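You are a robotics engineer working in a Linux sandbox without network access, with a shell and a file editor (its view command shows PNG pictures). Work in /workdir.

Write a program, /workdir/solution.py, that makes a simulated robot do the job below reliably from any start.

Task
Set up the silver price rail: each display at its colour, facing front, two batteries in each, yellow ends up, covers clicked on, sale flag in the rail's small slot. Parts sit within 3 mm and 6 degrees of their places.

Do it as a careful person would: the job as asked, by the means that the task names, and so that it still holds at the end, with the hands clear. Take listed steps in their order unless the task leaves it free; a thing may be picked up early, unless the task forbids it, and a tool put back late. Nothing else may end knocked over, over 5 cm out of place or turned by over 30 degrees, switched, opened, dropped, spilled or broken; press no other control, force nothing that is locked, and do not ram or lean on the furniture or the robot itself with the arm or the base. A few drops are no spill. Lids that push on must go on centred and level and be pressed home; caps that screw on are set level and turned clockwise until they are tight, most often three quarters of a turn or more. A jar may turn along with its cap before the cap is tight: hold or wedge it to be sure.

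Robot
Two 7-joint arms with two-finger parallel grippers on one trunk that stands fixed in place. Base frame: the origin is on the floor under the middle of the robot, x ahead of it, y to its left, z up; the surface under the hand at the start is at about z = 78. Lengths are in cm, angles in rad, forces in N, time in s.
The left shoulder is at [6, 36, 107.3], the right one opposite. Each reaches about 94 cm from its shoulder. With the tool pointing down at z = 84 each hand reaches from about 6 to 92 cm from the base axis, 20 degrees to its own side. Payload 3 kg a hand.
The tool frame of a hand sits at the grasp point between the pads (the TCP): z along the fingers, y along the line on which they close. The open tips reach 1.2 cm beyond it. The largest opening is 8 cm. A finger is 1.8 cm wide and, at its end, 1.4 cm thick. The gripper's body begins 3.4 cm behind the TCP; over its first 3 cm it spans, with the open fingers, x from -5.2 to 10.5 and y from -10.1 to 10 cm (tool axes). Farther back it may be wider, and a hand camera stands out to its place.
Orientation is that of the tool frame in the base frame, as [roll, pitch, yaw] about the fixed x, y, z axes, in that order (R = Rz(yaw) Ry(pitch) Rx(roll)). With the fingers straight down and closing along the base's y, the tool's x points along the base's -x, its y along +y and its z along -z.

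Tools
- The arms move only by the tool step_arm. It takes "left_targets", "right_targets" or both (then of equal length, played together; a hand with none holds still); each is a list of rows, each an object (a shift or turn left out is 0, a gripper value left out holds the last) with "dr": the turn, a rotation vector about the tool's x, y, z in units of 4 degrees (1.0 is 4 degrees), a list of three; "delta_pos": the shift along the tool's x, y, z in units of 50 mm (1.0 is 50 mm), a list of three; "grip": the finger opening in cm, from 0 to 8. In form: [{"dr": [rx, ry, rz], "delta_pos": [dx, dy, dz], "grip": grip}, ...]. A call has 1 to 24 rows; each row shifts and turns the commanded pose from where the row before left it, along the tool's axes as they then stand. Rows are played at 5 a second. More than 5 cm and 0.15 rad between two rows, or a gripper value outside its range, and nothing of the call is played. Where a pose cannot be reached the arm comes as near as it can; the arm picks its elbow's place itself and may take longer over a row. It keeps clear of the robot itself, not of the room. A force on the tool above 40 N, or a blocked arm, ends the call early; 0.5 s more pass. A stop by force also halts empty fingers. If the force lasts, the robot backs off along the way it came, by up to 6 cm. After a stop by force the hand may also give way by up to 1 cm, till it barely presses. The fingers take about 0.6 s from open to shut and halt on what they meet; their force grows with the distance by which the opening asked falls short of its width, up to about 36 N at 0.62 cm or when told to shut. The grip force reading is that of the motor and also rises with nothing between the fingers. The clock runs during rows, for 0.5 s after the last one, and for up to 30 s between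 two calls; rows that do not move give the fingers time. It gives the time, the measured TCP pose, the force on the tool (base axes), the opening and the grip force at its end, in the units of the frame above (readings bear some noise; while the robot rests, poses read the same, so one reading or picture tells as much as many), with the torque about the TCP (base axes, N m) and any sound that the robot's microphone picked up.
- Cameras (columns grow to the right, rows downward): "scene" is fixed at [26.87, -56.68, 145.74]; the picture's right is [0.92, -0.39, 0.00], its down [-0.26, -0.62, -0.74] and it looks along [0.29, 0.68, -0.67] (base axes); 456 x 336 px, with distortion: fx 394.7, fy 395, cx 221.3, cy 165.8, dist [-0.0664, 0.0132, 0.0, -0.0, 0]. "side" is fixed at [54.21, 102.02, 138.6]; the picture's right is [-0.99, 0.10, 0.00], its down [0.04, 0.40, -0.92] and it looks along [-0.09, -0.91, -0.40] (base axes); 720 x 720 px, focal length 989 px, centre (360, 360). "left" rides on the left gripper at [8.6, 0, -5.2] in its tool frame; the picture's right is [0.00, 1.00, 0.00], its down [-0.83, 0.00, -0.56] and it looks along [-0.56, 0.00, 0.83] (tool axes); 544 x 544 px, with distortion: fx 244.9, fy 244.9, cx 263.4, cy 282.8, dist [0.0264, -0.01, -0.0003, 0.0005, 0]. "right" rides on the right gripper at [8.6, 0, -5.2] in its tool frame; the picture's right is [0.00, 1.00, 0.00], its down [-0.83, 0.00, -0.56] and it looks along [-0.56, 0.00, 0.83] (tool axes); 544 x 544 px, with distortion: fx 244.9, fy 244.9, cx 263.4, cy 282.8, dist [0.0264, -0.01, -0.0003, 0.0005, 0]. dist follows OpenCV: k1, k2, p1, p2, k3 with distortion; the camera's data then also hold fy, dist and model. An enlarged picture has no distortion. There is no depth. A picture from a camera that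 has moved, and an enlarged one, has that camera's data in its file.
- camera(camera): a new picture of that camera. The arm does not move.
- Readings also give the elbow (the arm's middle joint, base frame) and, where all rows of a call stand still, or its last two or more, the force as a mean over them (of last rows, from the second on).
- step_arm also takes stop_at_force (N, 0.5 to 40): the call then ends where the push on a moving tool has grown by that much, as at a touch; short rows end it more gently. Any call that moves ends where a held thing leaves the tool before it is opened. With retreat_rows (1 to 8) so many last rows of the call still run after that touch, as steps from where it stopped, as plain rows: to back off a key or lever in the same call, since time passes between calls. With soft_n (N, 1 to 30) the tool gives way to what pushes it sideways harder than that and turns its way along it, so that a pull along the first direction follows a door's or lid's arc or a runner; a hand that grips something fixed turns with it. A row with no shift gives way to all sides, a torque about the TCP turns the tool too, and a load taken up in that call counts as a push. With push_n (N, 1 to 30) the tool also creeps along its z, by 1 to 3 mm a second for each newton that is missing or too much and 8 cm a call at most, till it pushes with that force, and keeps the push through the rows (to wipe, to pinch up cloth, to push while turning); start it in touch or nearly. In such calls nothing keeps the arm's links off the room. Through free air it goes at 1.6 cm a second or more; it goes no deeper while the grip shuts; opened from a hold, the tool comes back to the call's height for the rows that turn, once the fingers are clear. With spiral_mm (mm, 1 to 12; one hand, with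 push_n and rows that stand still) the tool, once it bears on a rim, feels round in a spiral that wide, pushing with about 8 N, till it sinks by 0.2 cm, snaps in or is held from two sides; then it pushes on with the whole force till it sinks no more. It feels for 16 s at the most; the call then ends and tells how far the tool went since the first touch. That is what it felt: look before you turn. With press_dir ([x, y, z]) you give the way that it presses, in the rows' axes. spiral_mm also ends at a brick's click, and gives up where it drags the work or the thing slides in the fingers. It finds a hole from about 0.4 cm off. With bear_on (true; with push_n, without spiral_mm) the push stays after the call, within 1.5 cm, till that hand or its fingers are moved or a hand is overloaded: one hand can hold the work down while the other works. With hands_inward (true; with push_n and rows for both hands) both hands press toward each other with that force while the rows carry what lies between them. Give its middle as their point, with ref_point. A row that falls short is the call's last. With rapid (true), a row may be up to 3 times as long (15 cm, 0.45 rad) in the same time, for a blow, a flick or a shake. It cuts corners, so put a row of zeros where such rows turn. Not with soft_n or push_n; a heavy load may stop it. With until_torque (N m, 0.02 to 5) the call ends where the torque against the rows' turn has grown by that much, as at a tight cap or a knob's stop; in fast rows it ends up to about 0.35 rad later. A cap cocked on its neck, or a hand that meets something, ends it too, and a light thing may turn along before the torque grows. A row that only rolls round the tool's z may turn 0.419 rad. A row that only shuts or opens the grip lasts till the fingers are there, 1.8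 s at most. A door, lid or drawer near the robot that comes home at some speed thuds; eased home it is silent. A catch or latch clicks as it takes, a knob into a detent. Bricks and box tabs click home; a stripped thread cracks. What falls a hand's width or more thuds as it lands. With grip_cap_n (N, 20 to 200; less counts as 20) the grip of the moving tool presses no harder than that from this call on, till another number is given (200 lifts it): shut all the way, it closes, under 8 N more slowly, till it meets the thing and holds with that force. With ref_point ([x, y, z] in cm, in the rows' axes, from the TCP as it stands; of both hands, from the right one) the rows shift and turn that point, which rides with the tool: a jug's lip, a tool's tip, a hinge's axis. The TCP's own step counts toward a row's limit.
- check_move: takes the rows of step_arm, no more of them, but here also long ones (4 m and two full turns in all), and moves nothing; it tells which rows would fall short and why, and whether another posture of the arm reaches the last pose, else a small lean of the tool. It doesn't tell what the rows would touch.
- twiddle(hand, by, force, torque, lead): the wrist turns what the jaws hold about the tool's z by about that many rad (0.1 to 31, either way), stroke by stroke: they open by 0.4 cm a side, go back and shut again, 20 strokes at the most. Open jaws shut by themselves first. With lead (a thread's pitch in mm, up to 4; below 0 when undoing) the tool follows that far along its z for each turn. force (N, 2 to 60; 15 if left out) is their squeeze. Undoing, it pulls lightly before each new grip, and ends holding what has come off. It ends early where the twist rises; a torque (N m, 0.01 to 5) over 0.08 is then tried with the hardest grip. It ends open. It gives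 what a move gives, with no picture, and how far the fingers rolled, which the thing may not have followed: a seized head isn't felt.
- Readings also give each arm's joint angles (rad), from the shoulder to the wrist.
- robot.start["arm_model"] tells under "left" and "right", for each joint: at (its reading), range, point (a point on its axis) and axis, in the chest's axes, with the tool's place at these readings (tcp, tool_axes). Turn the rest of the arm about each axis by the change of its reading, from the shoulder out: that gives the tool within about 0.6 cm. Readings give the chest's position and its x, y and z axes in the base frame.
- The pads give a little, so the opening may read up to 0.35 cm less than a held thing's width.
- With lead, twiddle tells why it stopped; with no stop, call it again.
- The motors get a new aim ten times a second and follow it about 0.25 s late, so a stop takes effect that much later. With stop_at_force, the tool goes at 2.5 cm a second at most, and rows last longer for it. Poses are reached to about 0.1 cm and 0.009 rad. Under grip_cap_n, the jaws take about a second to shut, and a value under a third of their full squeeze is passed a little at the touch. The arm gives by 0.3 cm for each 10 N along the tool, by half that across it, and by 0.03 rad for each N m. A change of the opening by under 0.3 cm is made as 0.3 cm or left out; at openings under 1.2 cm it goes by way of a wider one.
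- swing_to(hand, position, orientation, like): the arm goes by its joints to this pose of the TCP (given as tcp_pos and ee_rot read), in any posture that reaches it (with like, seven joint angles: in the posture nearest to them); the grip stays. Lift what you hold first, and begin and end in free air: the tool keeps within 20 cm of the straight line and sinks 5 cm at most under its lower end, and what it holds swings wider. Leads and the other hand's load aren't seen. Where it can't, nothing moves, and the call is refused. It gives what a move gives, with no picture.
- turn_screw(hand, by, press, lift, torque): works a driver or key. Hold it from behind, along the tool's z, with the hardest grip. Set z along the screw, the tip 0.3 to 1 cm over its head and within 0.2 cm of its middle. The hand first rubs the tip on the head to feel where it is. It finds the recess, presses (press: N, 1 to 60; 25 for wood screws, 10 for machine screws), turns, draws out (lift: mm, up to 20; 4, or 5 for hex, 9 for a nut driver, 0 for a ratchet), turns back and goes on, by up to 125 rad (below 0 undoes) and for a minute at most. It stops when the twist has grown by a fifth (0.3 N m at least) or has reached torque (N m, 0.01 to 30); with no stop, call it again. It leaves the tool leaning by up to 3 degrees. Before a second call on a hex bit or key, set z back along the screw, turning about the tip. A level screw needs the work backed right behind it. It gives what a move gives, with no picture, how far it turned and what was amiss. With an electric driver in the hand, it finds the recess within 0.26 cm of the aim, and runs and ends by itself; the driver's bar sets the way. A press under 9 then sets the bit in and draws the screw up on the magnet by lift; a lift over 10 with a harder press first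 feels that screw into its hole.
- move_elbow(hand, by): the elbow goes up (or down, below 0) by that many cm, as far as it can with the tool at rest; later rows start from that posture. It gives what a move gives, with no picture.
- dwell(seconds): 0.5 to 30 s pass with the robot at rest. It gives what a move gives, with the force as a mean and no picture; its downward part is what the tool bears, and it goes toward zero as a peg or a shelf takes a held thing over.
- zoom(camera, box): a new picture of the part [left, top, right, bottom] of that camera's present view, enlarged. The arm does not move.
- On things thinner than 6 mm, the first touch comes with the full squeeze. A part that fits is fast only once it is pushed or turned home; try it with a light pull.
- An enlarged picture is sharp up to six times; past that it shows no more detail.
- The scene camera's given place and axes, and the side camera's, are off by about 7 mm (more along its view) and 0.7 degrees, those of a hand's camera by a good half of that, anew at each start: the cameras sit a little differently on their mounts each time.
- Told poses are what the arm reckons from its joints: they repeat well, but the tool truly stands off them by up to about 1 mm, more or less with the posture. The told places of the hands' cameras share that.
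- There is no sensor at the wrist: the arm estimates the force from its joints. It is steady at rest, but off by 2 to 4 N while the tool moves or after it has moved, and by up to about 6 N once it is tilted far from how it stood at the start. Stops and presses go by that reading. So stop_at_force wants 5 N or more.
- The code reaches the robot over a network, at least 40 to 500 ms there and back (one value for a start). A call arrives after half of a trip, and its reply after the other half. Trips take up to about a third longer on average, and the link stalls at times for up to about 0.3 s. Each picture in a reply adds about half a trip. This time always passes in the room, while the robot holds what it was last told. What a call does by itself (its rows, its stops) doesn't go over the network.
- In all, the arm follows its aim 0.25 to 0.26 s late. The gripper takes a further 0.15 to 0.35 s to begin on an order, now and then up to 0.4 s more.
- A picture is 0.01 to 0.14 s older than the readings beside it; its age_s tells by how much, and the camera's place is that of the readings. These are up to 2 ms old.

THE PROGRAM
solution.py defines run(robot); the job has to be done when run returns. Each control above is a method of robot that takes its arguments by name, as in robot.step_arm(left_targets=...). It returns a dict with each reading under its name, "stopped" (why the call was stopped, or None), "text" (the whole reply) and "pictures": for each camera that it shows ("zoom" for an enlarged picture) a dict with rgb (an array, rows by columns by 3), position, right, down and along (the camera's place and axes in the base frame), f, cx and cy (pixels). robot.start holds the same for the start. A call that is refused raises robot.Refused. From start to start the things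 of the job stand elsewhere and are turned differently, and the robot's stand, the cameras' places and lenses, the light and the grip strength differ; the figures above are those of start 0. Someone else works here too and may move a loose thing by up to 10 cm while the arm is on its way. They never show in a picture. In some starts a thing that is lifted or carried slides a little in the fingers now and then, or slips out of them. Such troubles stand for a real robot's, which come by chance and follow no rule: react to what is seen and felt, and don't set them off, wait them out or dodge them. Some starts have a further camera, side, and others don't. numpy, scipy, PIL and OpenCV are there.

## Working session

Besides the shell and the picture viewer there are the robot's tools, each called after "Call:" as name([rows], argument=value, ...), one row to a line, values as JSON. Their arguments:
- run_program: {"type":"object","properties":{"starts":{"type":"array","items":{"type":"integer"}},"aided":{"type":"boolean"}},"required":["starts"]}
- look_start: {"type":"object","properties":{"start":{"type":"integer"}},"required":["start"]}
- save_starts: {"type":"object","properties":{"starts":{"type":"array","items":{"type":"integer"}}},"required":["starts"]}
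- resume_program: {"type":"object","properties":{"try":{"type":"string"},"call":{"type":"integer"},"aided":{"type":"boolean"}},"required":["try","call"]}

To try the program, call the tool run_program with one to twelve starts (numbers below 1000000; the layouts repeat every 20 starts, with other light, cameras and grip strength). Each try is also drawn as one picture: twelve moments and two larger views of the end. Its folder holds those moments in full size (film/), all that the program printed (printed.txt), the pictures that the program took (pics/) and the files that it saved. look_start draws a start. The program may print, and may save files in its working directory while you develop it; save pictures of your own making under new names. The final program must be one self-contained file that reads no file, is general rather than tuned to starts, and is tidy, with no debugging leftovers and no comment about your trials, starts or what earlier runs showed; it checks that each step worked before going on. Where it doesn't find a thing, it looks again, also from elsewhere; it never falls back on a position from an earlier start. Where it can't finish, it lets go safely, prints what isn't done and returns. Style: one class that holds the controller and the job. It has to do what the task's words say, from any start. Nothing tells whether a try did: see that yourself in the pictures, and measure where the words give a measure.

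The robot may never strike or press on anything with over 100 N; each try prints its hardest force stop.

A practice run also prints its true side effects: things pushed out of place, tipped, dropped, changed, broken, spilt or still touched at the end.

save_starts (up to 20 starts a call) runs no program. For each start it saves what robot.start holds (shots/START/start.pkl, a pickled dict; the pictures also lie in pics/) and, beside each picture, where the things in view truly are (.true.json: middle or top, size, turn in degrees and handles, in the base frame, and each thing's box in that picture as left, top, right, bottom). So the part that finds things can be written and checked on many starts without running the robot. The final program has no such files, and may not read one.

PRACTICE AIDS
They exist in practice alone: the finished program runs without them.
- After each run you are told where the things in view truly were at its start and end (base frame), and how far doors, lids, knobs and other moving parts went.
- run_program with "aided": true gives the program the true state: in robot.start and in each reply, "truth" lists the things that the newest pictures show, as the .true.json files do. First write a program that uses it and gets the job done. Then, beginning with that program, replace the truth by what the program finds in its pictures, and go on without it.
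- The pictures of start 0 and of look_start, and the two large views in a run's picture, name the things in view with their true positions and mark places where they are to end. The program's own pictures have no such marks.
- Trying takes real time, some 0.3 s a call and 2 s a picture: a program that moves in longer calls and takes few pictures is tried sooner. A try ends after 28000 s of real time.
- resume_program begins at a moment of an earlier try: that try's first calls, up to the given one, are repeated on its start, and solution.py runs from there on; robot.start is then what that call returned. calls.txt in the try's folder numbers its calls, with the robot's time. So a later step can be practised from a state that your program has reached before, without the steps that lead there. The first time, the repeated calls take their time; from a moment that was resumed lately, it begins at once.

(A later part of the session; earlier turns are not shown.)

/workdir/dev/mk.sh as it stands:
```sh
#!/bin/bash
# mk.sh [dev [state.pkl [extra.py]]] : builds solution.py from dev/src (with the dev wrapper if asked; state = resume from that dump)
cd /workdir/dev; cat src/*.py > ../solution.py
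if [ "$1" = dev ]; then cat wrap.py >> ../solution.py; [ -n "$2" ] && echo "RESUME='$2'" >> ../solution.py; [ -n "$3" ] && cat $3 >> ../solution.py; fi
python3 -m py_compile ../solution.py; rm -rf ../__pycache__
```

```bash
cd /workdir/dev; cat src/c_vis.py
```

```text
    # ---- laying shapes over pictures

    def screens(self, view, thing):
        """The boxes that may hide a thing in a view."""
        others = [other for other in self.things if other is not thing and other is not view.load]
        boxes = view.screens + [box for other in others for box in self.solids(other)]
        return boxes + (view.load_boxes if view.load is not thing else [])

    def scorer(self, thing, views):
        """A function that rates poses of a thing by how well they explain the views, from 0 to 1."""
        layers = []
        for view in views:
            camera, (rows, columns) = self.camera(view), view.gap.shape
            grid = np.stack(np.meshgrid(np.arange(2, columns + 2, 4), np.arange(2, rows + 2, 4), 1), -1)
            rays = grid.reshape(-1, 3) @ inv(view.lens).T @ camera[:3, :3].T
            free = first_hit(place(camera), rays, self.screens(view, thing)).reshape(grid.shape[:2]) + 0.5
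            free[[0, -1]] = free[:, [0, -1]] = 0
            hue, saturation, value = view.hsv
            vivid = ramp(saturation, 0.3, 0.5)
            own = vivid * np.exp(-(((hue - (thing.hue or 0) + 180) % 360 - 180) / 18) ** 2)
            looks = np.stack([own, vivid, 1 - vivid, (1 - vivid) * ramp(value, 0.25, 0.6), ramp(value, 0.8, 0.45)])
            layers.append((view, inv(camera), free, looks))

        def score(poses, blur, count=None):
            """Edges count up to about blur cm from where they should be; count limits the samples."""
            chunks = np.array_split(poses, len(poses) // 4000 + 1)
            return np.concatenate([np.mean([self.rate(thing.shape, chunk, blur, count, *layer) for layer in layers], 0)
                                   for chunk in chunks])
        return score

    @staticmethod
    def rate(shape, poses, blur, count, view, to_camera, free, looks):
        local = (to_camera @ poses)[:, :3].astype(np.float32)
        eyes = -np.einsum("mij,mi->mj", local[:, :, :3], local[:, :, 3])
        matrix = view.lens.astype(np.float32) @ local
        total = 0
        for group in (shape.edges[:count], shape.spots[:count]):
            first, second = (eyes @ faces.T > (group["point"] * faces).sum(1) for faces in group["faces"].swapaxes(0, 1))
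            facing = np.where(group["look"] == CONTOUR, first ^ second, first | second)
            x, y, depth = (matrix[:, :, :3] @ group["point"].T + matrix[:, :, 3:]).swapaxes(0, 1)
            x, y = x / np.maximum(depth, 0.5), y / np.maximum(depth, 0.5)
            column = np.clip(x + 0.5, 0, view.gap.shape[1] - 1).astype(int)
            row = np.clip(y + 0.5, 0, view.gap.shape[0] - 1).astype(int)
            seen = facing & (depth > 1) & (depth < free[row // 4, column // 4])
            if group["look"][0] > CONTOUR:
                fits = looks[group["look"] - OWN, row, column]
            else:
                dx, dy, dz = (matrix[:, :, :3] @ group["along"].T).swapaxes(0, 1)
                dx, dy = dx - x * dz, dy - y * dz
                normal = view.normal[row, column]
                across = (dx * normal[..., 0] + dy * normal[..., 1]) ** 2 / (dx ** 2 + dy ** 2 + 1e-6)
                width = (blur * float(view.lens[0, 0]) / np.maximum(depth, 1)) ** 2 + 2
                fits = np.exp(-view.gap[row, column] ** 2 / (2 * width) - 6 * across)
            weight = seen + 0.15 * (facing & ~seen)
            total += ((fits * seen + 0.3 * (weight - seen)).sum(1) + 0.3) / (weight.sum(1) + 1) / 2
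        return total

    def unevenness(self, cover, pose, views):
        """How much the closed faces of a cover in this pose look like its open side, from 0 to 1."""
        steps = [0.0]
        for view, face, aside in product(views, (X, -X, Z), (0, -0.5, 0.5)):
            camera = self.camera(view)
            line = apply(pose, face * COVER.size / 2 + np.cross(face, Y) * aside + spaced(7.8, 0.1) * Y)
            rays, screens = line - place(camera), [(middle, size + 0.6) for middle, size in self.screens(view, cover)]
            if (first_hit(place(camera), rays, screens) > 1).all() and unit(rays.mean(0)) @ pose[:3, :3] @ face < -0.25:
                pixels = self.project(camera, view.lens, line)[0][None].astype(np.float32)
                values = cv2.remap(view.hsv[2], pixels, None, cv2.INTER_LINEAR, borderMode=cv2.BORDER_REPLICATE)[0] + 0.05
                steps.append(abs(np.log(values[4:] / values[:-4])).max())
        return ramp(max(steps), 0.1, 0.25)

    def climb(self, score, pose, spread, axes=AXES):
        """The best rated pose within about spread of the given one."""
        spread, steps = np.array(spread), np.zeros((1, 6))
        for scale, count in ((1, 1500), (0.5, 500), (0.3, 400), (0.18, 300), (0.1, 300), (0.05, 200)):
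            parents = steps[self.random.integers(len(steps), size=count)]
            steps = np.vstack([steps, parents + self.random.normal(size=(count, 6)) * spread * scale])
            rating = score(nudged(pose, steps, axes), blur=max(0.04, 0.4 * scale * spread[:3].max()), count=200)
            rating -= 0.002 * ((steps / spread) ** 2).sum(1)
            steps = steps[np.argsort(-rating)[:max(3, int(30 * scale))]]
        return nudged(pose, steps[0], axes)

    def match(self, thing, pose, view, window):
        """Pairs the edge points of a thing that are in sight with the edges found near them."""
        camera, edges = self.camera(view), thing.shape.edges
        eye = apply(inv(pose), place(camera))
        first, second = np.einsum("nfi,ni->fn", edges["faces"], eye - edges["point"]) > 0
        crest = unit(edges["faces"].sum(1))
        rim = unit(np.cross(edges["along"], edges["point"] - eye))
        rim *= np.sign((rim * crest).sum(1))[:, None]
        points = edges["point"] + (edges["rounding"] * (first ^ second))[:, None] * (rim - crest)

        world = apply(pose, points)
        pixels, depth = self.project(camera, view.lens, world)
        boxes = [(middle, size - 0.05) for middle, size in self.screens(view, thing)]
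        boxes += [(middle, size - 0.16) for middle, size in self.solids(thing, pose)]
        seen = np.where(edges["look"] == CONTOUR, first ^ second, first | second) & (depth > 2)
        seen &= ((pixels > 10) & (pixels < np.array(view.gap.shape[::-1]) - 10)).all(1)
        seen &= first_hit(place(camera), world - place(camera), boxes) > 1
        if not seen.any():
            return None
        points, pixels, scale = points[seen], pixels[seen], view.lens[0, 0] / depth[seen]
        along = unit(self.project(camera, view.lens, apply(pose, points + 0.01 * edges["along"][seen]))[0] - pixels)
        normal = along[:, ::-1] * (-1, 1)

        steps = np.arange(-16, 16.1, 0.5)
        line = pixels[:, None] + steps[:, None] * normal[:, None]
        profile = np.mean([cv2.remap(view.image, (line + shift * along[:, None]).astype(np.float32), None,
                                     cv2.INTER_LINEAR, borderMode=cv2.BORDER_REPLICATE) for shift in range(-2, 3)], 0)
        slope = norm(profile[:, 2:] - profile[:, :-2], axis=-1)
        before, slope, after, steps = slope[:, :-2], slope[:, 1:-1], slope[:, 2:], steps[2:-2]
        contrast = slope / (norm(profile[:, 2:-2], axis=-1) + 0.4)
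        near = np.exp(-0.5 * (steps / np.maximum(window * scale, 1.2)[:, None]) ** 2)
        merit = np.sqrt(np.minimum(contrast, 0.1)) * near * (slope >= before) * (slope > after) * (contrast > 0.008)
        best = np.arange(len(points)), merit.argmax(1)
        fine = 0.25 * (before - after)[best] / np.minimum((before + after - 2 * slope)[best], -1e-9)
        found = (merit[best] > 0) & (near[best] > 0.1)
        weight = ramp(contrast[best], 0, 0.03) / np.hypot(0.5, 0.025 * scale)
        return SimpleNamespace(camera=camera, lens=view.lens, points=points[found],
                               normal=(normal * weight[:, None])[found],
                               pixels=(pixels + (steps[best[1]] + fine)[:, None] * normal)[found])

    def refine(self, thing, pose, views, spread, axes=AXES):
        """Fits a pose to the edges near it; the thing's last pose counts as known to within spread."""
        def misfit(step):
            tried = nudged(pose, step, axes)
            parts = [2 * offset(thing.pose, tried, axes) / spread]
            for pair in pairs:
                pixels, _ = self.project(pair.camera, pair.lens, apply(tried, pair.points))
                miss = ((pixels - pair.pixels) * pair.normal).sum(1)
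                parts.append(np.sign(miss) * np.sqrt(np.log1p(miss ** 2)))
            return np.concatenate(parts)

        for window in (0.1, 0.06, 0.04):
            pairs = list(filter(None, (self.match(thing, pose, view, window) for view in views)))
            pose = nudged(pose, least_squares(misfit, np.zeros(6), x_scale="jac", max_nfev=20).x, axes)
        return pose

    def measure(self, thing, views, spread, axes=AXES, least=0.5):
        """The pose of a thing that is within about spread of its last one, or None if it isn't there.

        It counts as unmoved unless another pose explains the views better.
        """
        score, spread = self.scorer(thing, views), np.array(spread)
        starts = thing.pose, self.climb(score, thing.pose, spread, axes)
        poses = np.array([self.refine(thing, start, views, spread, axes) for start in starts])
        ratings = score(poses, blur=0.06) - (0, 0.02)
        return poses[ratings.argmax()] if ratings.max() > least else None

    def locate(self, thing, views, spread, axes=AXES, least=0.5):
        """Updates the pose of a thing from views, if they show it near its last one."""
        if thing is self.rail:
            self.set_pose(thing, levelled(thing.pose))
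            spread = np.minimum(spread, (1, 1, 0.04, 0.002, 0.002, 0.02))
        pose = self.measure(thing, views, spread, axes, least)
        if pose is not None:
            self.set_pose(thing, pose)
        return pose is not None

    def calibrate(self, landmarks, views):
        """Finds how the hand cameras sit on their mounts, from things that all views must agree on."""
        sightings = [(index, view, self.measure(thing, [view], np.repeat((0.7, 0.015), 3)))
                     for index, thing in enumerate(landmarks) for view in views]
        sightings = [(index, view, inv(self.camera(view)) @ pose) for index, view, pose in sightings if pose is not None]

        def state(steps):
            errors = dict(zip(SIDES, nudged(np.eye(4), steps[:2])))
            return errors, [nudged(thing.pose, step) for thing, step in zip(landmarks, steps[2:])]

        def misfit(steps):
            steps = steps.reshape(-1, 6)
            errors, poses = state(steps)
            parts = [offset(poses[index], view.told @ errors[view.hand] @ seen) / np.repeat((0.06, 0.004), 3)
                     for index, view, seen in sightings]
            parts += [offset(levelled(pose), pose)[3:5] / 0.002 for pose in poses]
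            return np.concatenate(parts + list(steps[:2] / np.repeat((0.5, 0.008), 3)))

        result = least_squares(misfit, np.zeros(6 * len(landmarks) + 12), loss="soft_l1", x_scale="jac")
        self.camera_errors, poses = state(result.x.reshape(-1, 6))
        for thing, pose in zip(landmarks, poses):
            self.set_pose(thing, levelled(pose))
        return all(len({id(view) for _, view, _ in sightings if view.hand == hand}) >= 3 for hand in SIDES)

    def standing(self, shape, middle, extent):
        """Random poses of a thing that stands anywhere in a region."""
        return frame(middle + self.random.uniform(-1, 1, (SEEDS, 3)) * extent + Z * shape.size[2] / 2,
                     self.random.uniform(-np.pi, np.pi, (SEEDS, 1)) * Z)

    def strewn(self, thing, middle, radius):
        """Random poses of a thing that stands, lies or leans on what is round a place."""
        size = thing.shape.size
        poses = self.standing(thing.shape, middle, radius * (X + Y))
        if thing is not self.rail:
            lean = self.random.normal(size=(SEEDS, 3)) * self.random.exponential(0.12, (SEEDS, 1))
            poses = poses @ frame(turn=lean) @ self.random.choice(QUARTER_TURNS, SEEDS)
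        feet = place(poses) + self.random.normal(size=(SEEDS, 3)) * (X + Y) * size.max() / 5
        ground = self.ground(feet, self.obstacles(but=thing))
        poses[:, 2, 3] = ground + abs(poses[:, 2, :3]) @ size / 2 + 0.2 - self.random.exponential(0.4, SEEDS)
        return poses

    def candidates(self, thing, views, poses, count):
        """The likeliest poses of a thing near any of the given ones, best first."""
        score, turn = self.scorer(thing, views), min(0.3, 1.5 / thing.shape.size.max())
        lean = turn if poses[:, 2, 2].min() < 0.99 else 0.002
        spread = np.array((0.6, 0.6, 0.4, lean, lean, turn))
        poses = poses[np.argsort(-self.scorer(thing, views[:2])(poses, blur=0.7, count=20))[:8000]]
        poses = poses[gap_between([(poses, np.zeros(3))], self.obstacles(but=thing) + [self.table()]) > -0.5]
        for keep, blur in ((600, 0.5), (300, 0.3), (200, 0.2)):
            poses = poses[np.argsort(-score(poses, blur=blur, count=100))[:keep]]
            tried = [poses] + [nudged(poses, self.random.normal(size=(len(poses), 6)) * spread * blur * 1.5) for _ in range(8)]
            ratings = [score(group, blur=blur, count=100) for group in tried]
            poses = np.array(tried)[np.argmax(ratings, 0), np.arange(len(poses))]
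        poses, best = poses[np.argsort(-np.max(ratings, 0))], []
        while len(poses) and len(best) < count:
            best.append(self.climb(score, poses[0], 0.7 * spread))
            near = norm(place(poses) - place(poses[0]), axis=1) < 2.5
            poses = poses[~near | (abs(poses[:, :3, 2] @ poses[0, :3, 2]) < 0.9)]
        return sorted((pose for pose in best if not self.taken(thing, pose)),
                      key=lambda pose: -score(pose[None], blur=0.1)[0])

    def taken(self, thing, pose):
        """Tells whether a pose is that of a known twin of a thing, or lies deep inside something."""
        twins = [other for other in self.things if other.shape is thing.shape and other is not thing]
        depth = -gap_between([(pose, np.zeros(3))], self.obstacles(but=thing) + [self.table()])
        return depth > 0.6 or any(norm(place(pose) - place(other.pose)) < 1 for other in twins)

    def confirm(self, thing, pose, views, least=0.5):
        """Takes a candidate pose for a thing if the views bear it out."""
        if self.taken(thing, pose):
            return False
        last = thing.pose
        self.set_pose(thing, pose)
        turn = min(0.06, 0.4 / thing.shape.size.max())
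        if self.locate(thing, views, (0.15, 0.15, 0.15, *[0.02 if pose[2, 2] > 0.999 else turn] * 2, turn), least=least):
            return True
        self.set_pose(thing, last)
        return False

    def discover(self, shape, hue, views, middle, extent, wanted=1):
        """Adds up to so many new things of one kind from a region, and returns them."""
        found = []
        for pose in self.candidates(new_thing(shape, hue), views, self.standing(shape, middle, extent), 2 * wanted + 4):
            thing = new_thing(shape, hue)
            if len(found) < wanted and self.confirm(thing, pose, views):
                found.append(thing)
                self.things.append(thing)
        return found
```

```bash
cd /workdir/dev; head -260 src/d_job.py
```

```text
    # ---- finding things

    def nearest_hand(self, point):
        return min(SIDES, key=lambda hand: norm(point - SHOULDERS[hand]) - 10 * (hand == self.hand))

    def rail_views(self):
        """Wide pictures of the table, one after the other, from ever new places."""
        yield from [self.make_view(hand, self.robot.start["pictures"][hand]) for hand in SIDES]
        for x, y in product((60, 45, 72), (5, 25, -18)):
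            self.use(self.nearest_hand(np.array([x, y, TABLE_HEIGHT])))
            yield self.look_from(np.array([x, y, TABLE_HEIGHT]), 0, 0, 40)

    def survey(self):
        """Finds the rail and the board, calibrates the cameras on them and returns the pictures."""
        for view in self.rail_views():
            self.things = []
            if not self.discover(RAIL, None, [view], np.array([60, 3, TABLE_HEIGHT + 1.4]), (26, 38, 1.2)):
                continue
            middle, views = apply(self.things.pop().pose, (-6, -4, 0)), []
            for hand, side in SIDES.items():
                self.use(hand)
                views += [self.look_from(middle + (x, y * side, 0), yaw, pitch, distance)
                          for (x, y), yaw, pitch, distance in SURVEY]
            for shape, hue, depth in ((RAIL, None, 1.5), (BOARD, BLUE, 2.9)):
                any(self.discover(shape, hue, [one], middle - Z * depth, (18, 18, 0.8)) for one in views[::len(SURVEY)])
            if len(self.things) == 2 and self.calibrate(self.things, views):
                self.rail, self.board = self.things
                return views
        raise RuntimeError("the rail and its parts board were not found")

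    def mark_hues(self, views):
        """The hues of the colour marks in front of the rail's pockets."""
        hues = []
        for y in POCKETS:
            points, sightings = apply(self.rail.pose, (-1.85, y, 1.5) + spaced(7, 0.5) * Y), []
            for view in views:
                camera = self.camera(view)
                pixels = self.project(camera, view.lens, points)[0].round().astype(int)
                inside = ((pixels >= 0) & (pixels < view.gap.shape[::-1])).all(1)
                sightings += [view.hsv[0][row, column] for column, row in pixels[inside] if view.hsv[1][row, column] > 0.4]
            angles = np.exp(1j * np.radians(sightings))
            hues.append(sightings[np.argmin(abs(angles[:, None] - angles).sum(1))])
        return hues

    def collect(self, shape, hue, wanted, views):
        """Finds the parts of one kind, with more pictures for those that the views don't show."""
        found = self.discover(shape, hue, views, apply(self.board.pose, (0, 0, -0.7)), (15, 28, 1.0), wanted)
        while len(found) < wanted:
            found.append(new_thing(shape, hue))
            if not self.search(found[-1], self.board_spots()):
                raise RuntimeError(f"a {shape.name} was not found")
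            self.things.append(found[-1])
        return found

    def board_spots(self):
        """Places on the board, each with the sides that it is to be looked at from."""
        return [(apply(self.board.pose, (-3, y, 0)), sides) for sides in SIGHTS for y in (-16, 0, 16)]

    def inspect(self, thing, pose):
        """Looks closely at where a thing may be, and takes its pose from these pictures if they show it."""
        views = [self.look_from(place(pose), yaw, pitch, 19, (pose, thing.shape.size + 1.5)) for yaw, pitch in CLOSE_UPS]
        poses = self.candidates(thing, views, self.strewn(thing, place(pose), 1.5), 6)
        score = self.scorer(thing, views)
        alike = QUARTER_TURNS[norm(abs(QUARTER_TURNS[:, :3, :3]) @ thing.shape.size - thing.shape.size, axis=1) < 0.5]
        poses = [self.climb(score, turned, np.repeat((0.15, 0.03), 3)) for best in poses[:1] for turned in best @ alike]
        ratings = [score(pose[None], blur=0.06)[0] - 0.08 * (thing.shape is COVER and self.unevenness(thing, pose, views))
                   for pose in poses]
        return bool(poses) and self.confirm(thing, poses[np.argmax(ratings)], views, least=0.68)

    def follow_neighbours(self, thing, views):
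        """Notes where the loose parts next to a thing have been pushed."""
        for part in self.things:
            if part.host and not part.fitted and part is not thing and part is not self.held \
                    and gap_between([self.box(part)], [self.box(thing)]) < 4:
                poses = self.candidates(part, views, self.strewn(part, place(part.pose), 5), 3)
                ratings = self.scorer(part, views)(np.array([part.pose] + poses), blur=0.1)
                if poses and ratings[1] > max(0.62, ratings[0] + 0.1):
                    self.confirm(part, poses[0], views)

    def search(self, thing, spots):
        """Looks for a thing round each of the spots in turn."""
        for middle, sides in spots:
            if not self.held:
                self.use(self.nearest_hand(middle))
            views = [self.look_from(middle, yaw, pitch, 30) for yaw, pitch in sides]
            poses = self.candidates(thing, views, self.strewn(thing, middle, 14), 8)
            if poses and self.scorer(thing, views)(poses[0][None], blur=0.1)[0] > 0.55 and self.inspect(thing, poses[0]):
                self.follow_neighbours(thing, views)
                return True
        return False

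    def find_again(self, thing):
        """Searches for a thing that has been moved or has fallen, first round its last place."""
        middle = np.r_[place(thing.pose)[:2], place(self.board.pose)[2]]
        return self.search(thing, [(middle, sides) for sides in SIGHTS[:2]] + self.board_spots())

    # ---- planning

    def clearance(self, tool, opening, part):
        """How far the hand would be from every thing but the part; the fingertips may just touch the board."""
        ground = self.solids(self.board) + [self.table()]
        boxes = [(raised(pose, -0.4), size) for pose, size in ground]
        boxes += [box for thing in self.things if thing is not part and thing is not self.board for box in self.solids(thing)]
        return gap_between(hand_boxes(tool, opening), boxes)

    def headroom(self, tool, part):
        """How far above a pose the hand has to stay to let go of the part freely."""
        lifts = np.arange(0, 2.5, 0.1)
        free = self.clearance(frame(np.outer(lifts, Z)) @ tool, part.width + 1, part) > 0.15
        return lifts[free.argmax()] if free.any() else np.inf

    @staticmethod
    def goal(part):
        """Where a part is to end, upright, with its host as last measured."""
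        return raised(levelled(part.host.pose @ part.seat), part.shape.size[2] / 2 - part.shape.entry)

    @staticmethod
    def grasp_pose(part, hold):
        """The tool at its place on the part; straight down where it would lean only a little."""
        tool = part.pose @ hold["tool"]
        return tool_pose(place(tool), tool_yaw(tool)) if tool[2, 2] < -0.995 else tool

    def meeting(self, left, right):
        """Where a part is passed on: over the board, with the hands in these holds slanting evenly toward it."""
        across = unit(right[..., :3, 2] - left[..., :3, 2] + 0.001 * left[..., :3, 1])
        ahead = unit(np.cross(left[..., :3, 2] + right[..., :3, 2] + 0.3 * left[..., :3, 0], across))
        pose = frame(place(self.board.pose) + 24 * Z + 0 * across)
        pose[..., :3, :3] = np.stack([ahead, across, np.cross(ahead, across)], -2)
        return pose

    def passing_costs(self, left, right):
        """How hard it is for the two hands to take these holds on one part at the same time."""
        gap = gap_between(*(hand_boxes(hold["tool"], hold["width"] + 1.2) for hold in (left, right)))
        pose = self.meeting(left["tool"], right["tool"])
        cost = strain("left", pose @ left["tool"]) + strain("right", pose @ right["tool"])
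        return np.where(gap > 0.3, cost + 2 * ramp(gap, 1.0, 0.3), np.inf)

    def seating_costs(self, part, hand):
        """How hard it is to seat a part, for each of its turns and holds."""
        shape = part.shape
        tools = raised(self.goal(part), max(0.2, shape.entry - 1.8)) @ shape.turns[:, None] @ shape.holds["tool"]
        free = (self.clearance(tools, shape.holds["width"] + 1, part) > 0.15) & (tools[..., 2, 2] < -0.99)
        return np.where(free, strain(hand, tools), np.inf)

    def choose(self, part, taking_costs):
        """The next hold, from which the part gets seated with the fewest hand-overs and the least strain."""
        holds = part.shape.holds
        seating = {hand: self.seating_costs(part, hand) for hand in SIDES}
        to_go = {hand: seating[hand].min(0) + holds["cost"] for hand in SIDES}
        for passes in range(4):
            if passes == 1:
                passing = self.passing_costs(holds[:, None], holds)
            if passes:
                to_go = {"left": (passing + to_go["right"]).min(1) + holds["cost"],
                         "right": (passing.T + to_go["left"]).min(1) + holds["cost"]}
            cost, hand, index = min((cost, hand, index) for hand, costs in taking_costs.items()
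                                    for index, cost in enumerate(costs + part.misses + to_go[hand]))
            if cost < np.inf:
                return SimpleNamespace(hand=hand, index=index, hold=holds[index], passes=passes,
                                       turn=part.shape.turns[seating[hand][:, index].argmin()])
        return None

    def rolled(self, pose):
        """The pose of a round part, turned about its axis till its y is level: along the rail if it stands."""
        side = np.cross(Z, pose[:3, 2]) if abs(pose[2, 2]) < 0.99 else self.rail.pose[:3, 1]
        return pose @ frame(turn=Z * np.arctan2(-side @ pose[:3, 0], side @ pose[:3, 1]))

    def plan(self, part):
        """How to pick a part up from where it is, or None if the hands can't get at it."""
        if part.shape is BATTERY:
            part.pose = self.rolled(part.pose)
        holds = part.shape.holds
        tools = np.array([self.grasp_pose(part, hold) for hold in holds])
        narrow, wide = (self.clearance(tools, holds["width"] + play, part) > 0.15 for play in (1, 2))
        costs = np.where(narrow & (tools[:, 2, 2] < -0.65), 0.5 * ~wide + 10 * (1 + tools[:, 2, 2]), np.inf)
        plan = self.choose(part, {hand: costs + strain(hand, tools) + (hand != self.hand) for hand in SIDES})
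        if plan:
            roomy = self.clearance(self.grasp_pose(part, plan.hold), plan.hold["width"] + 2, part) > 0.15
            plan.opening = plan.hold["width"] + 1 + roomy
        return plan

    def pushes(self, part):
        """Ways to push a lying part: the point pushed, the part's motions step by step, and a cost for each step."""
        middle, length = place(part.pose), unit(part.pose[:3, part.shape.size.argmax()] * (X + Y))
        foot = np.r_[middle[:2], self.ground(middle[None], self.solids(self.board))[0] + 0.55]
        steps, angles = np.arange(0, 30, 0.7), np.arange(0, 1.5, 0.1)
        for way in (*spokes(4, np.arctan2(length[1], length[0]) * 2 / np.pi), *spokes(4) @ self.rail.pose[:3, :3].T):
            yield foot, frame(np.outer(steps, way)), 2 + 0.15 * steps
        for end, sense in product(np.outer((-1, 1), length) * part.shape.size.max(), (-Z, Z)):
            pivot = middle - 0.2 * end
            yield foot + 0.38 * end, frame(pivot, np.outer(angles, sense)) @ frame(-pivot), angles

    def crowding(self, part, motions):
        """How little room there is to take a part after each of these motions; infinite once its way is barred."""
        poses, sole = motions @ part.pose, corners(*self.box(part))[:, 2].min()
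        blocks = [box for box in self.obstacles(but=part) if corners(*box)[:, 2].max() > sole + 1.1]
        room = gap_between(self.solids(part, poses), blocks)
        margin = (BOARD.size / 2 - abs(place(inv(self.board.pose) @ poses)))[:, :2].min(1)
        passable = np.minimum.accumulate((room > min(room[0], 0) - 0.5) & (margin > min(margin[0] - 0.3, 1.2)))
        holds = part.shape.holds[(part.pose @ part.shape.holds["tool"])[:, 2, 2] < -0.8]
        room = gap_between(hand_boxes(poses[:, None] @ holds["tool"], holds["width"] + 1), blocks).max(1, initial=-3)
        return np.where(passable, 9 * (room < 0.2) - 2 * np.clip(room, -3, 1), np.inf)

    def beside(self, part, point, way):
        """Poses of the shut fingers, upright or leaning, from which they push on a point of a part; and their costs."""
        spots = np.array(list(product(np.arange(1.5, 8, 0.3), (0, -0.6, 0.6))))
        turns = np.array([backed(tool_pose(Z * abs(pitch), heading(self.rail.pose) + yaw) @ frame(turn=Y * pitch), FINGERTIP)
                          for yaw, pitch in product(np.arange(8) * np.pi / 4, (0, -0.3, 0.3, -0.45, 0.45))])
        tools = frame(point - spots @ [way, np.cross(Z, way)])[:, None] @ turns
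        near = abs(gap_between(hand_boxes(tools, 0), self.solids(part)) - 0.4) < 0.16
        return tools[near], (2 * abs(spots[:, 1:]) + 20 * (1 + turns[:, 2, 2]))[near]

    def plan_shove(self, part):
        """A hand and the poses through which its shut fingers push a part to where it can be taken; or None."""
        best, least = None, np.inf
        for point, motions, costs in self.pushes(part):
            way = unit(apply(motions[1], point) - point)
            tools, tool_costs = self.beside(part, point, way)
            paths = frame(np.einsum("sij,tj->sti", motions[:, :3], tools[:, :, 3]) - place(tools)) @ tools
            free = np.minimum.accumulate(self.clearance(paths, 0, part) > 0.15)
            costs = (costs + self.crowding(part, motions))[:, None] + tool_costs
            costs += sum(10 * ramp(way @ jam, 0.3, 0.9) for jam in part.jams) + part.tries * self.random.random()
            for hand in SIDES:
                totals = np.where(free, costs + strain(hand, tools), np.inf)[4:]
                if totals.min(initial=np.inf) < least:
                    last, index = np.unravel_index(totals.argmin(), totals.shape)
                    best, least = (hand, paths[:last + 5, index]), totals.min()
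        return best

    # ---- handling

    @staticmethod
    def box(thing):
        return thing.pose, thing.shape.size

    def holding(self):
        """Tells whether the part is still between the fingers."""
        if self.held and self.opening < 0.55 * self.held.width:
            self.held = None
        return self.held is not None

    def grasp(self, part, hold):
        """Closes in on a part that lies ahead of the open fingers, and shuts them on it."""
        opening = self.opening
        spread = STANDING if part.pose[2, 2] > 0.99 else LOOSE
        if not self.locate(part, [self.look(self.box(part))], spread):
            return False
        tool = self.grasp_pose(part, hold)
        self.move(backed(tool, FINGERTIP + 0.6 - apply(inv(tool), corners(*self.box(part)))[:, 2].min()))
        if not self.locate(part, [self.look(self.box(part))], spread):
            return False
        tool = self.grasp_pose(part, hold)
        if not self.feel(tool) and apply(inv(self.tool), place(tool))[2] > 0.35:
            return False
        self.grip(0)
        if abs(self.opening - hold["width"]) > 0.35:
            self.grip(opening)
            return False
        return True
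```

```bash
cd /workdir/dev; tail -n +261 src/d_job.py
```

```text
    def take(self, part):
        """Notes that the working hand now holds a part."""
        self.held, part.in_tool, part.width = part, inv(self.tool) @ part.pose, self.opening

    def pick(self, part, plan):
        """Takes the part and draws it out of its place."""
        self.use(plan.hand)
        self.travel(self.grasp_pose(part, plan.hold), grip=plan.opening)
        if not self.grasp(part, plan.hold):
            return False
        part.origin = part.pose
        self.take(part)
        self.rise()
        return self.holding()

    def shove(self, part):
        """Pushes a fallen part that the fingers can't get round into the open."""
        lying = abs(part.pose[2, part.shape.size.argmax()]) < 0.95
        if lying and (plan := self.plan_shove(part)):
            hand, path = plan
            self.use(hand)
            self.travel(path[0], grip=0)
            self.feel(backed(path[0], 3))
            stops = path[np.linspace(0, len(path) - 1, 5).astype(int)]
            if not (self.feel(stops[0]) and all(self.move(tool, stride=0.5, stop_at_force=11) for tool in stops[1:])):
                part.jams.append(unit(place(stops[1]) - place(stops[0])))
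            self.set_pose(part, frame(place(self.tool) - place(path[0])) @ part.pose)
            self.rise()

    def hand_over(self, part):
        """Passes the held part to the other hand; returns that hand's plan, or None if it went wrong."""
        giver, taker = self.hand, OTHER[self.hand]
        self.locate(part, [self.look(self.box(part))], LOOSE, least=0.68)
        holds = {giver: {"tool": inv(part.in_tool), "width": part.width}, taker: part.shape.holds}
        plan = self.choose(part, {taker: self.passing_costs(holds["left"], holds["right"])})
        if not plan:
            return None
        holds[taker] = plan.hold
        self.travel(self.meeting(holds["left"]["tool"], holds["right"]["tool"]) @ inv(part.in_tool))
        if not self.holding():
            return None
        self.hand, self.held = taker, None
        self.move(backed(part.pose @ plan.hold["tool"], 20), grip=plan.hold["width"] + 1.2)
        self.move(backed(part.pose @ plan.hold["tool"], 7))
        keeper = taker if self.grasp(part, plan.hold) else giver
        self.hand = OTHER[keeper]
        self.grip(holds[self.hand]["width"] + 1.2)
        self.move(backed(self.tool, 14), stride=2)
        self.use(keeper)
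        self.take(part)
        return plan if keeper == taker and self.holding() else None

    def look_at_seat(self, part):
        """An enlarged picture of a part and of the stretch of its host that shows where its seat is."""
        size = (5.0, 14.0, 0.0) if part.host is self.rail else (2.2, 8.4, 3.0)
        middle = place(part.seat) if part.host is self.rail else Z * 2
        return self.look(self.box(part), (part.host.pose @ frame(middle), np.array(size)))

    def measure_load(self, view):
        """Measures how the part sits in the fingers, where it may have slid."""
        return any(self.locate(self.held, [view], scale * np.array(HELD), self.tool[:3, :3], least)
                   for scale, least in ((1, 0.62), (2.5, 0.62), (1, 0.5)))

    def carry(self, part):
        """Brings the held part beside and above its seat and measures both; returns that picture."""
        for _ in range(3):
            tool = self.goal(part) @ inv(part.in_tool)
            aside = 3.0 * np.sign(tool[:2, 1] @ (SHOULDERS[self.hand] - place(tool))[:2])
            self.travel(tool @ frame(Y * aside))
            if not self.holding():
                return None
            view = self.look_at_seat(part)
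            self.measure_load(view)
            if self.locate(part.host, [view], STANDING):
                return view
            if not self.find_again(self.rail):
                return None
        return None

    def line_up(self, part, shift, first_view, heights):
        """Lowers the held part to just above its seat, correcting by what each picture shows."""
        sole = corners(frame(-Z * part.shape.size[2] / 2), part.shape.size * (X + Y))
        aside = frame(self.tool[:3, :2] @ shift)
        for height in heights:
            self.feel(raised(aside @ self.goal(part), part.shape.entry + height) @ inv(part.in_tool))
            if not self.holding():
                return False
            view = self.look_at_seat(part)
            measured = self.measure_load(view)
            self.locate(part.host, [first_view, view], MEASURED)
            miss = apply(part.pose, sole) - apply(aside @ self.goal(part), sole)
            if measured and height < 0.5 and abs(miss[:, :2]).max() < 0.06:
                break
        return True

    def standoff(self, part):
        """How high a part stands over its seat; infinite if it is not in line with the seat."""
        ends = np.outer((-0.5, 0.5), Z * part.shape.size[2])
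        foot, top = apply(part.pose, ends) - apply(self.goal(part), ends)
        in_line = norm(foot[:2]) < 0.55 and norm((top - foot)[:2]) < 0.12 * part.shape.size[2] and abs(top[2] - foot[2]) < 0.5
        return foot[2] if in_line and foot[2] > -0.6 else np.inf

    def insert(self, part):
        """Sets the held part into its seat, as deep as the fingers allow."""
        first_view = self.carry(part)
        if first_view is None:
            return False
        above = raised(self.goal(part), part.shape.entry + 2.0) @ inv(part.in_tool)
        self.travel(above)
        self.move(above)
        for attempt, shift in enumerate(RETRIES):
            if not self.line_up(part, shift, first_view, (0.4, 0.4, 0.4) if attempt else (1.3, 0.4, 0.4, 0.4)):
                return False
            short = self.headroom(self.goal(part) @ inv(part.in_tool), part)
            short = short if 0.2 < short < np.inf else -0.15
            self.feel(raised(self.tool, place(self.goal(part))[2] + short - place(part.pose)[2]))
            if not self.holding():
                return False
            self.measure_load(self.look(self.box(part)))
            if self.standoff(part) < max(short, 0) + 0.38:
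                return True
            self.move(raised(self.tool, max(0.5, place(self.goal(part))[2] + part.shape.entry + 0.4 - place(part.pose)[2])))
        return False

    def press(self, part):
        """Presses on a part, harder step by step, till it clicks or the force is reached; then eases off."""
        limit = 36 if part.shape is COVER else 10
        for depth in (0.5, *[0.25] * 11):
            pushed = self.move(raised(self.tool, -depth), stride=0.2)
            part.clicked = any(sound in str(self.reply.get("heard")) for sound in ("snap", "click"))
            force = self.reply[self.hand + "_ft_force"][2]
            if part.clicked or force > limit or not pushed:
                break
        self.move(raised(self.tool, max(0.0, force / 20)))

    def push_home(self, part):
        """Presses a part that is in its seat, but not home, with the shut fingers."""
        touch = tool_pose(np.r_[place(part.pose)[:2], self.top(part) + FINGERTIP], tool_yaw(self.tool))
        self.travel(touch, grip=0)
        self.feel(raised(touch, -0.2))
        self.press(part)
        self.rise()

    def let_go(self):
        part, self.held = self.held, None
        self.grip(part.width + 1.0)
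        self.rise()

    def put_down(self):
        """Sets the held part down where it came from."""
        tool = self.held.origin @ inv(self.held.in_tool)
        if tool[2, 2] > -0.65:
            tool = tool_pose(place(self.held.origin))
        self.travel(tool)
        self.feel(tool)
        if self.holding():
            self.let_go()

    def transfer(self, part, plan):
        """Takes a part to its seat, or else back to where it was."""
        first_hold = plan.index
        plan = plan if self.pick(part, plan) else None
        while plan and plan.passes:
            plan = self.hand_over(part)
        if plan:
            part.seat = part.seat @ plan.turn
        else:
            part.misses[first_hold] += 1
        if plan and self.insert(part):
            if part.shape is COVER:
                self.press(part)
            self.let_go()
        elif self.holding():
            self.put_down()
        self.rise()

    def seen_in_seat(self, part):
        """Looks for a part in its seat if it was last over it."""
        if self.standoff(part) == np.inf:
            return False
        self.set_pose(part, self.goal(part))
        return self.locate(part, [self.look_at_seat(part)], (0.2, 0.2, 0.4, 0.03, 0.03, 0.03))

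    def fit(self, part, plan):
        """Tries once to bring a part home, and looks where it then is."""
        part.tries += 1
        if plan:
            self.transfer(part, plan)
        else:
            self.shove(part)
        for pushes in range(3):
            if not (self.seen_in_seat(part) or part.clicked or self.find_again(part)):
                raise RuntimeError(f"a {part.shape.name} was lost")
            latched = part.shape is not COVER or part.clicked or pushes == 2
            part.fitted = latched and self.standoff(part) < 0.3
            if part.fitted or pushes == 2 or self.standoff(part) > part.shape.entry - 0.4:
                break
            self.push_home(part)

    # ---- the job

    def take_stock(self):
        """Finds all parts and gives each its seat; returns them in the stages of the job."""
        views = self.survey()
        hues = self.mark_hues(views)
        views = [views[index] for index in (0, 5, 1, 6)]
        displays = [self.collect(DISPLAY, hue, 1, views)[0] for hue in hues]
        flags = self.collect(FLAG, RED, 1, views)
        batteries = self.collect(BATTERY, YELLOW, 6, views)
        covers = self.collect(COVER, None, 3, views)
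        for parts in (batteries, covers):
            parts.sort(key=lambda part: apply(inv(self.rail.pose), place(part.pose)) @ (-0.1, 1, 0))
        seats = [(self.rail, (0, y, 1.5)) for y in POCKETS]
        seats += [(display, (0, y, 3.4)) for display in displays for y in BORES]
        seats += [(display, (0, 0, 4.4)) for display in displays] + [(self.rail, (0, SLOT, 1.5))]
        for part, (host, mouth) in zip(displays + batteries + covers + flags, seats):
            part.host, part.seat = host, frame(mouth)
        return displays, batteries, covers, flags

    def assemble(self, stages):
        """Fits the parts stage by stage, first those that are easiest to take."""
        for parts in stages:
            while waiting := [part for part in parts if not part.fitted]:
                plans = [self.plan(part) for part in waiting]
                best = np.argmin([100 * plan.passes + plan.hold["cost"] if plan else 1000 + part.tries
                                  for part, plan in zip(waiting, plans)])
                if waiting[best].tries == 12:
                    raise RuntimeError(f"a {waiting[best].shape.name} could not be brought home")
                self.fit(waiting[best], plans[best])

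    def work(self):
        try:
            self.assemble(self.take_stock())
            print("The price rail is set up.")
        except Exception as error:
            waiting = [thing.shape.name for thing in self.things if thing.host and not thing.fitted]
            print(f"Stopped: {error}. Not fitted: {', '.join(waiting) or 'all parts'}.")
            if self.holding():
                self.put_down()
        for hand in SIDES:
            self.park(hand)


def run(robot):
    RailSetter(robot).work()
```

```bash
cd /workdir/dev; sed -i 's/- 0.08 \* (thing.shape is COVER/- 0.12 * (thing.shape is COVER/' src/d_job.py; grep -n "0.12 \* (thing" src/d_job.py; cp -r src src_v5; ./mk.sh dev; ls /workdir/runs | tail -3; df -h /workdir | tail -1
```

```text
66:        ratings = [score(pose[None], blur=0.06)[0] - 0.12 * (thing.shape is COVER and self.unevenness(thing, pose, views))
044_start3
045_start3
046_start3
/dev/vda        252G  3.2G   78G   4% /
```

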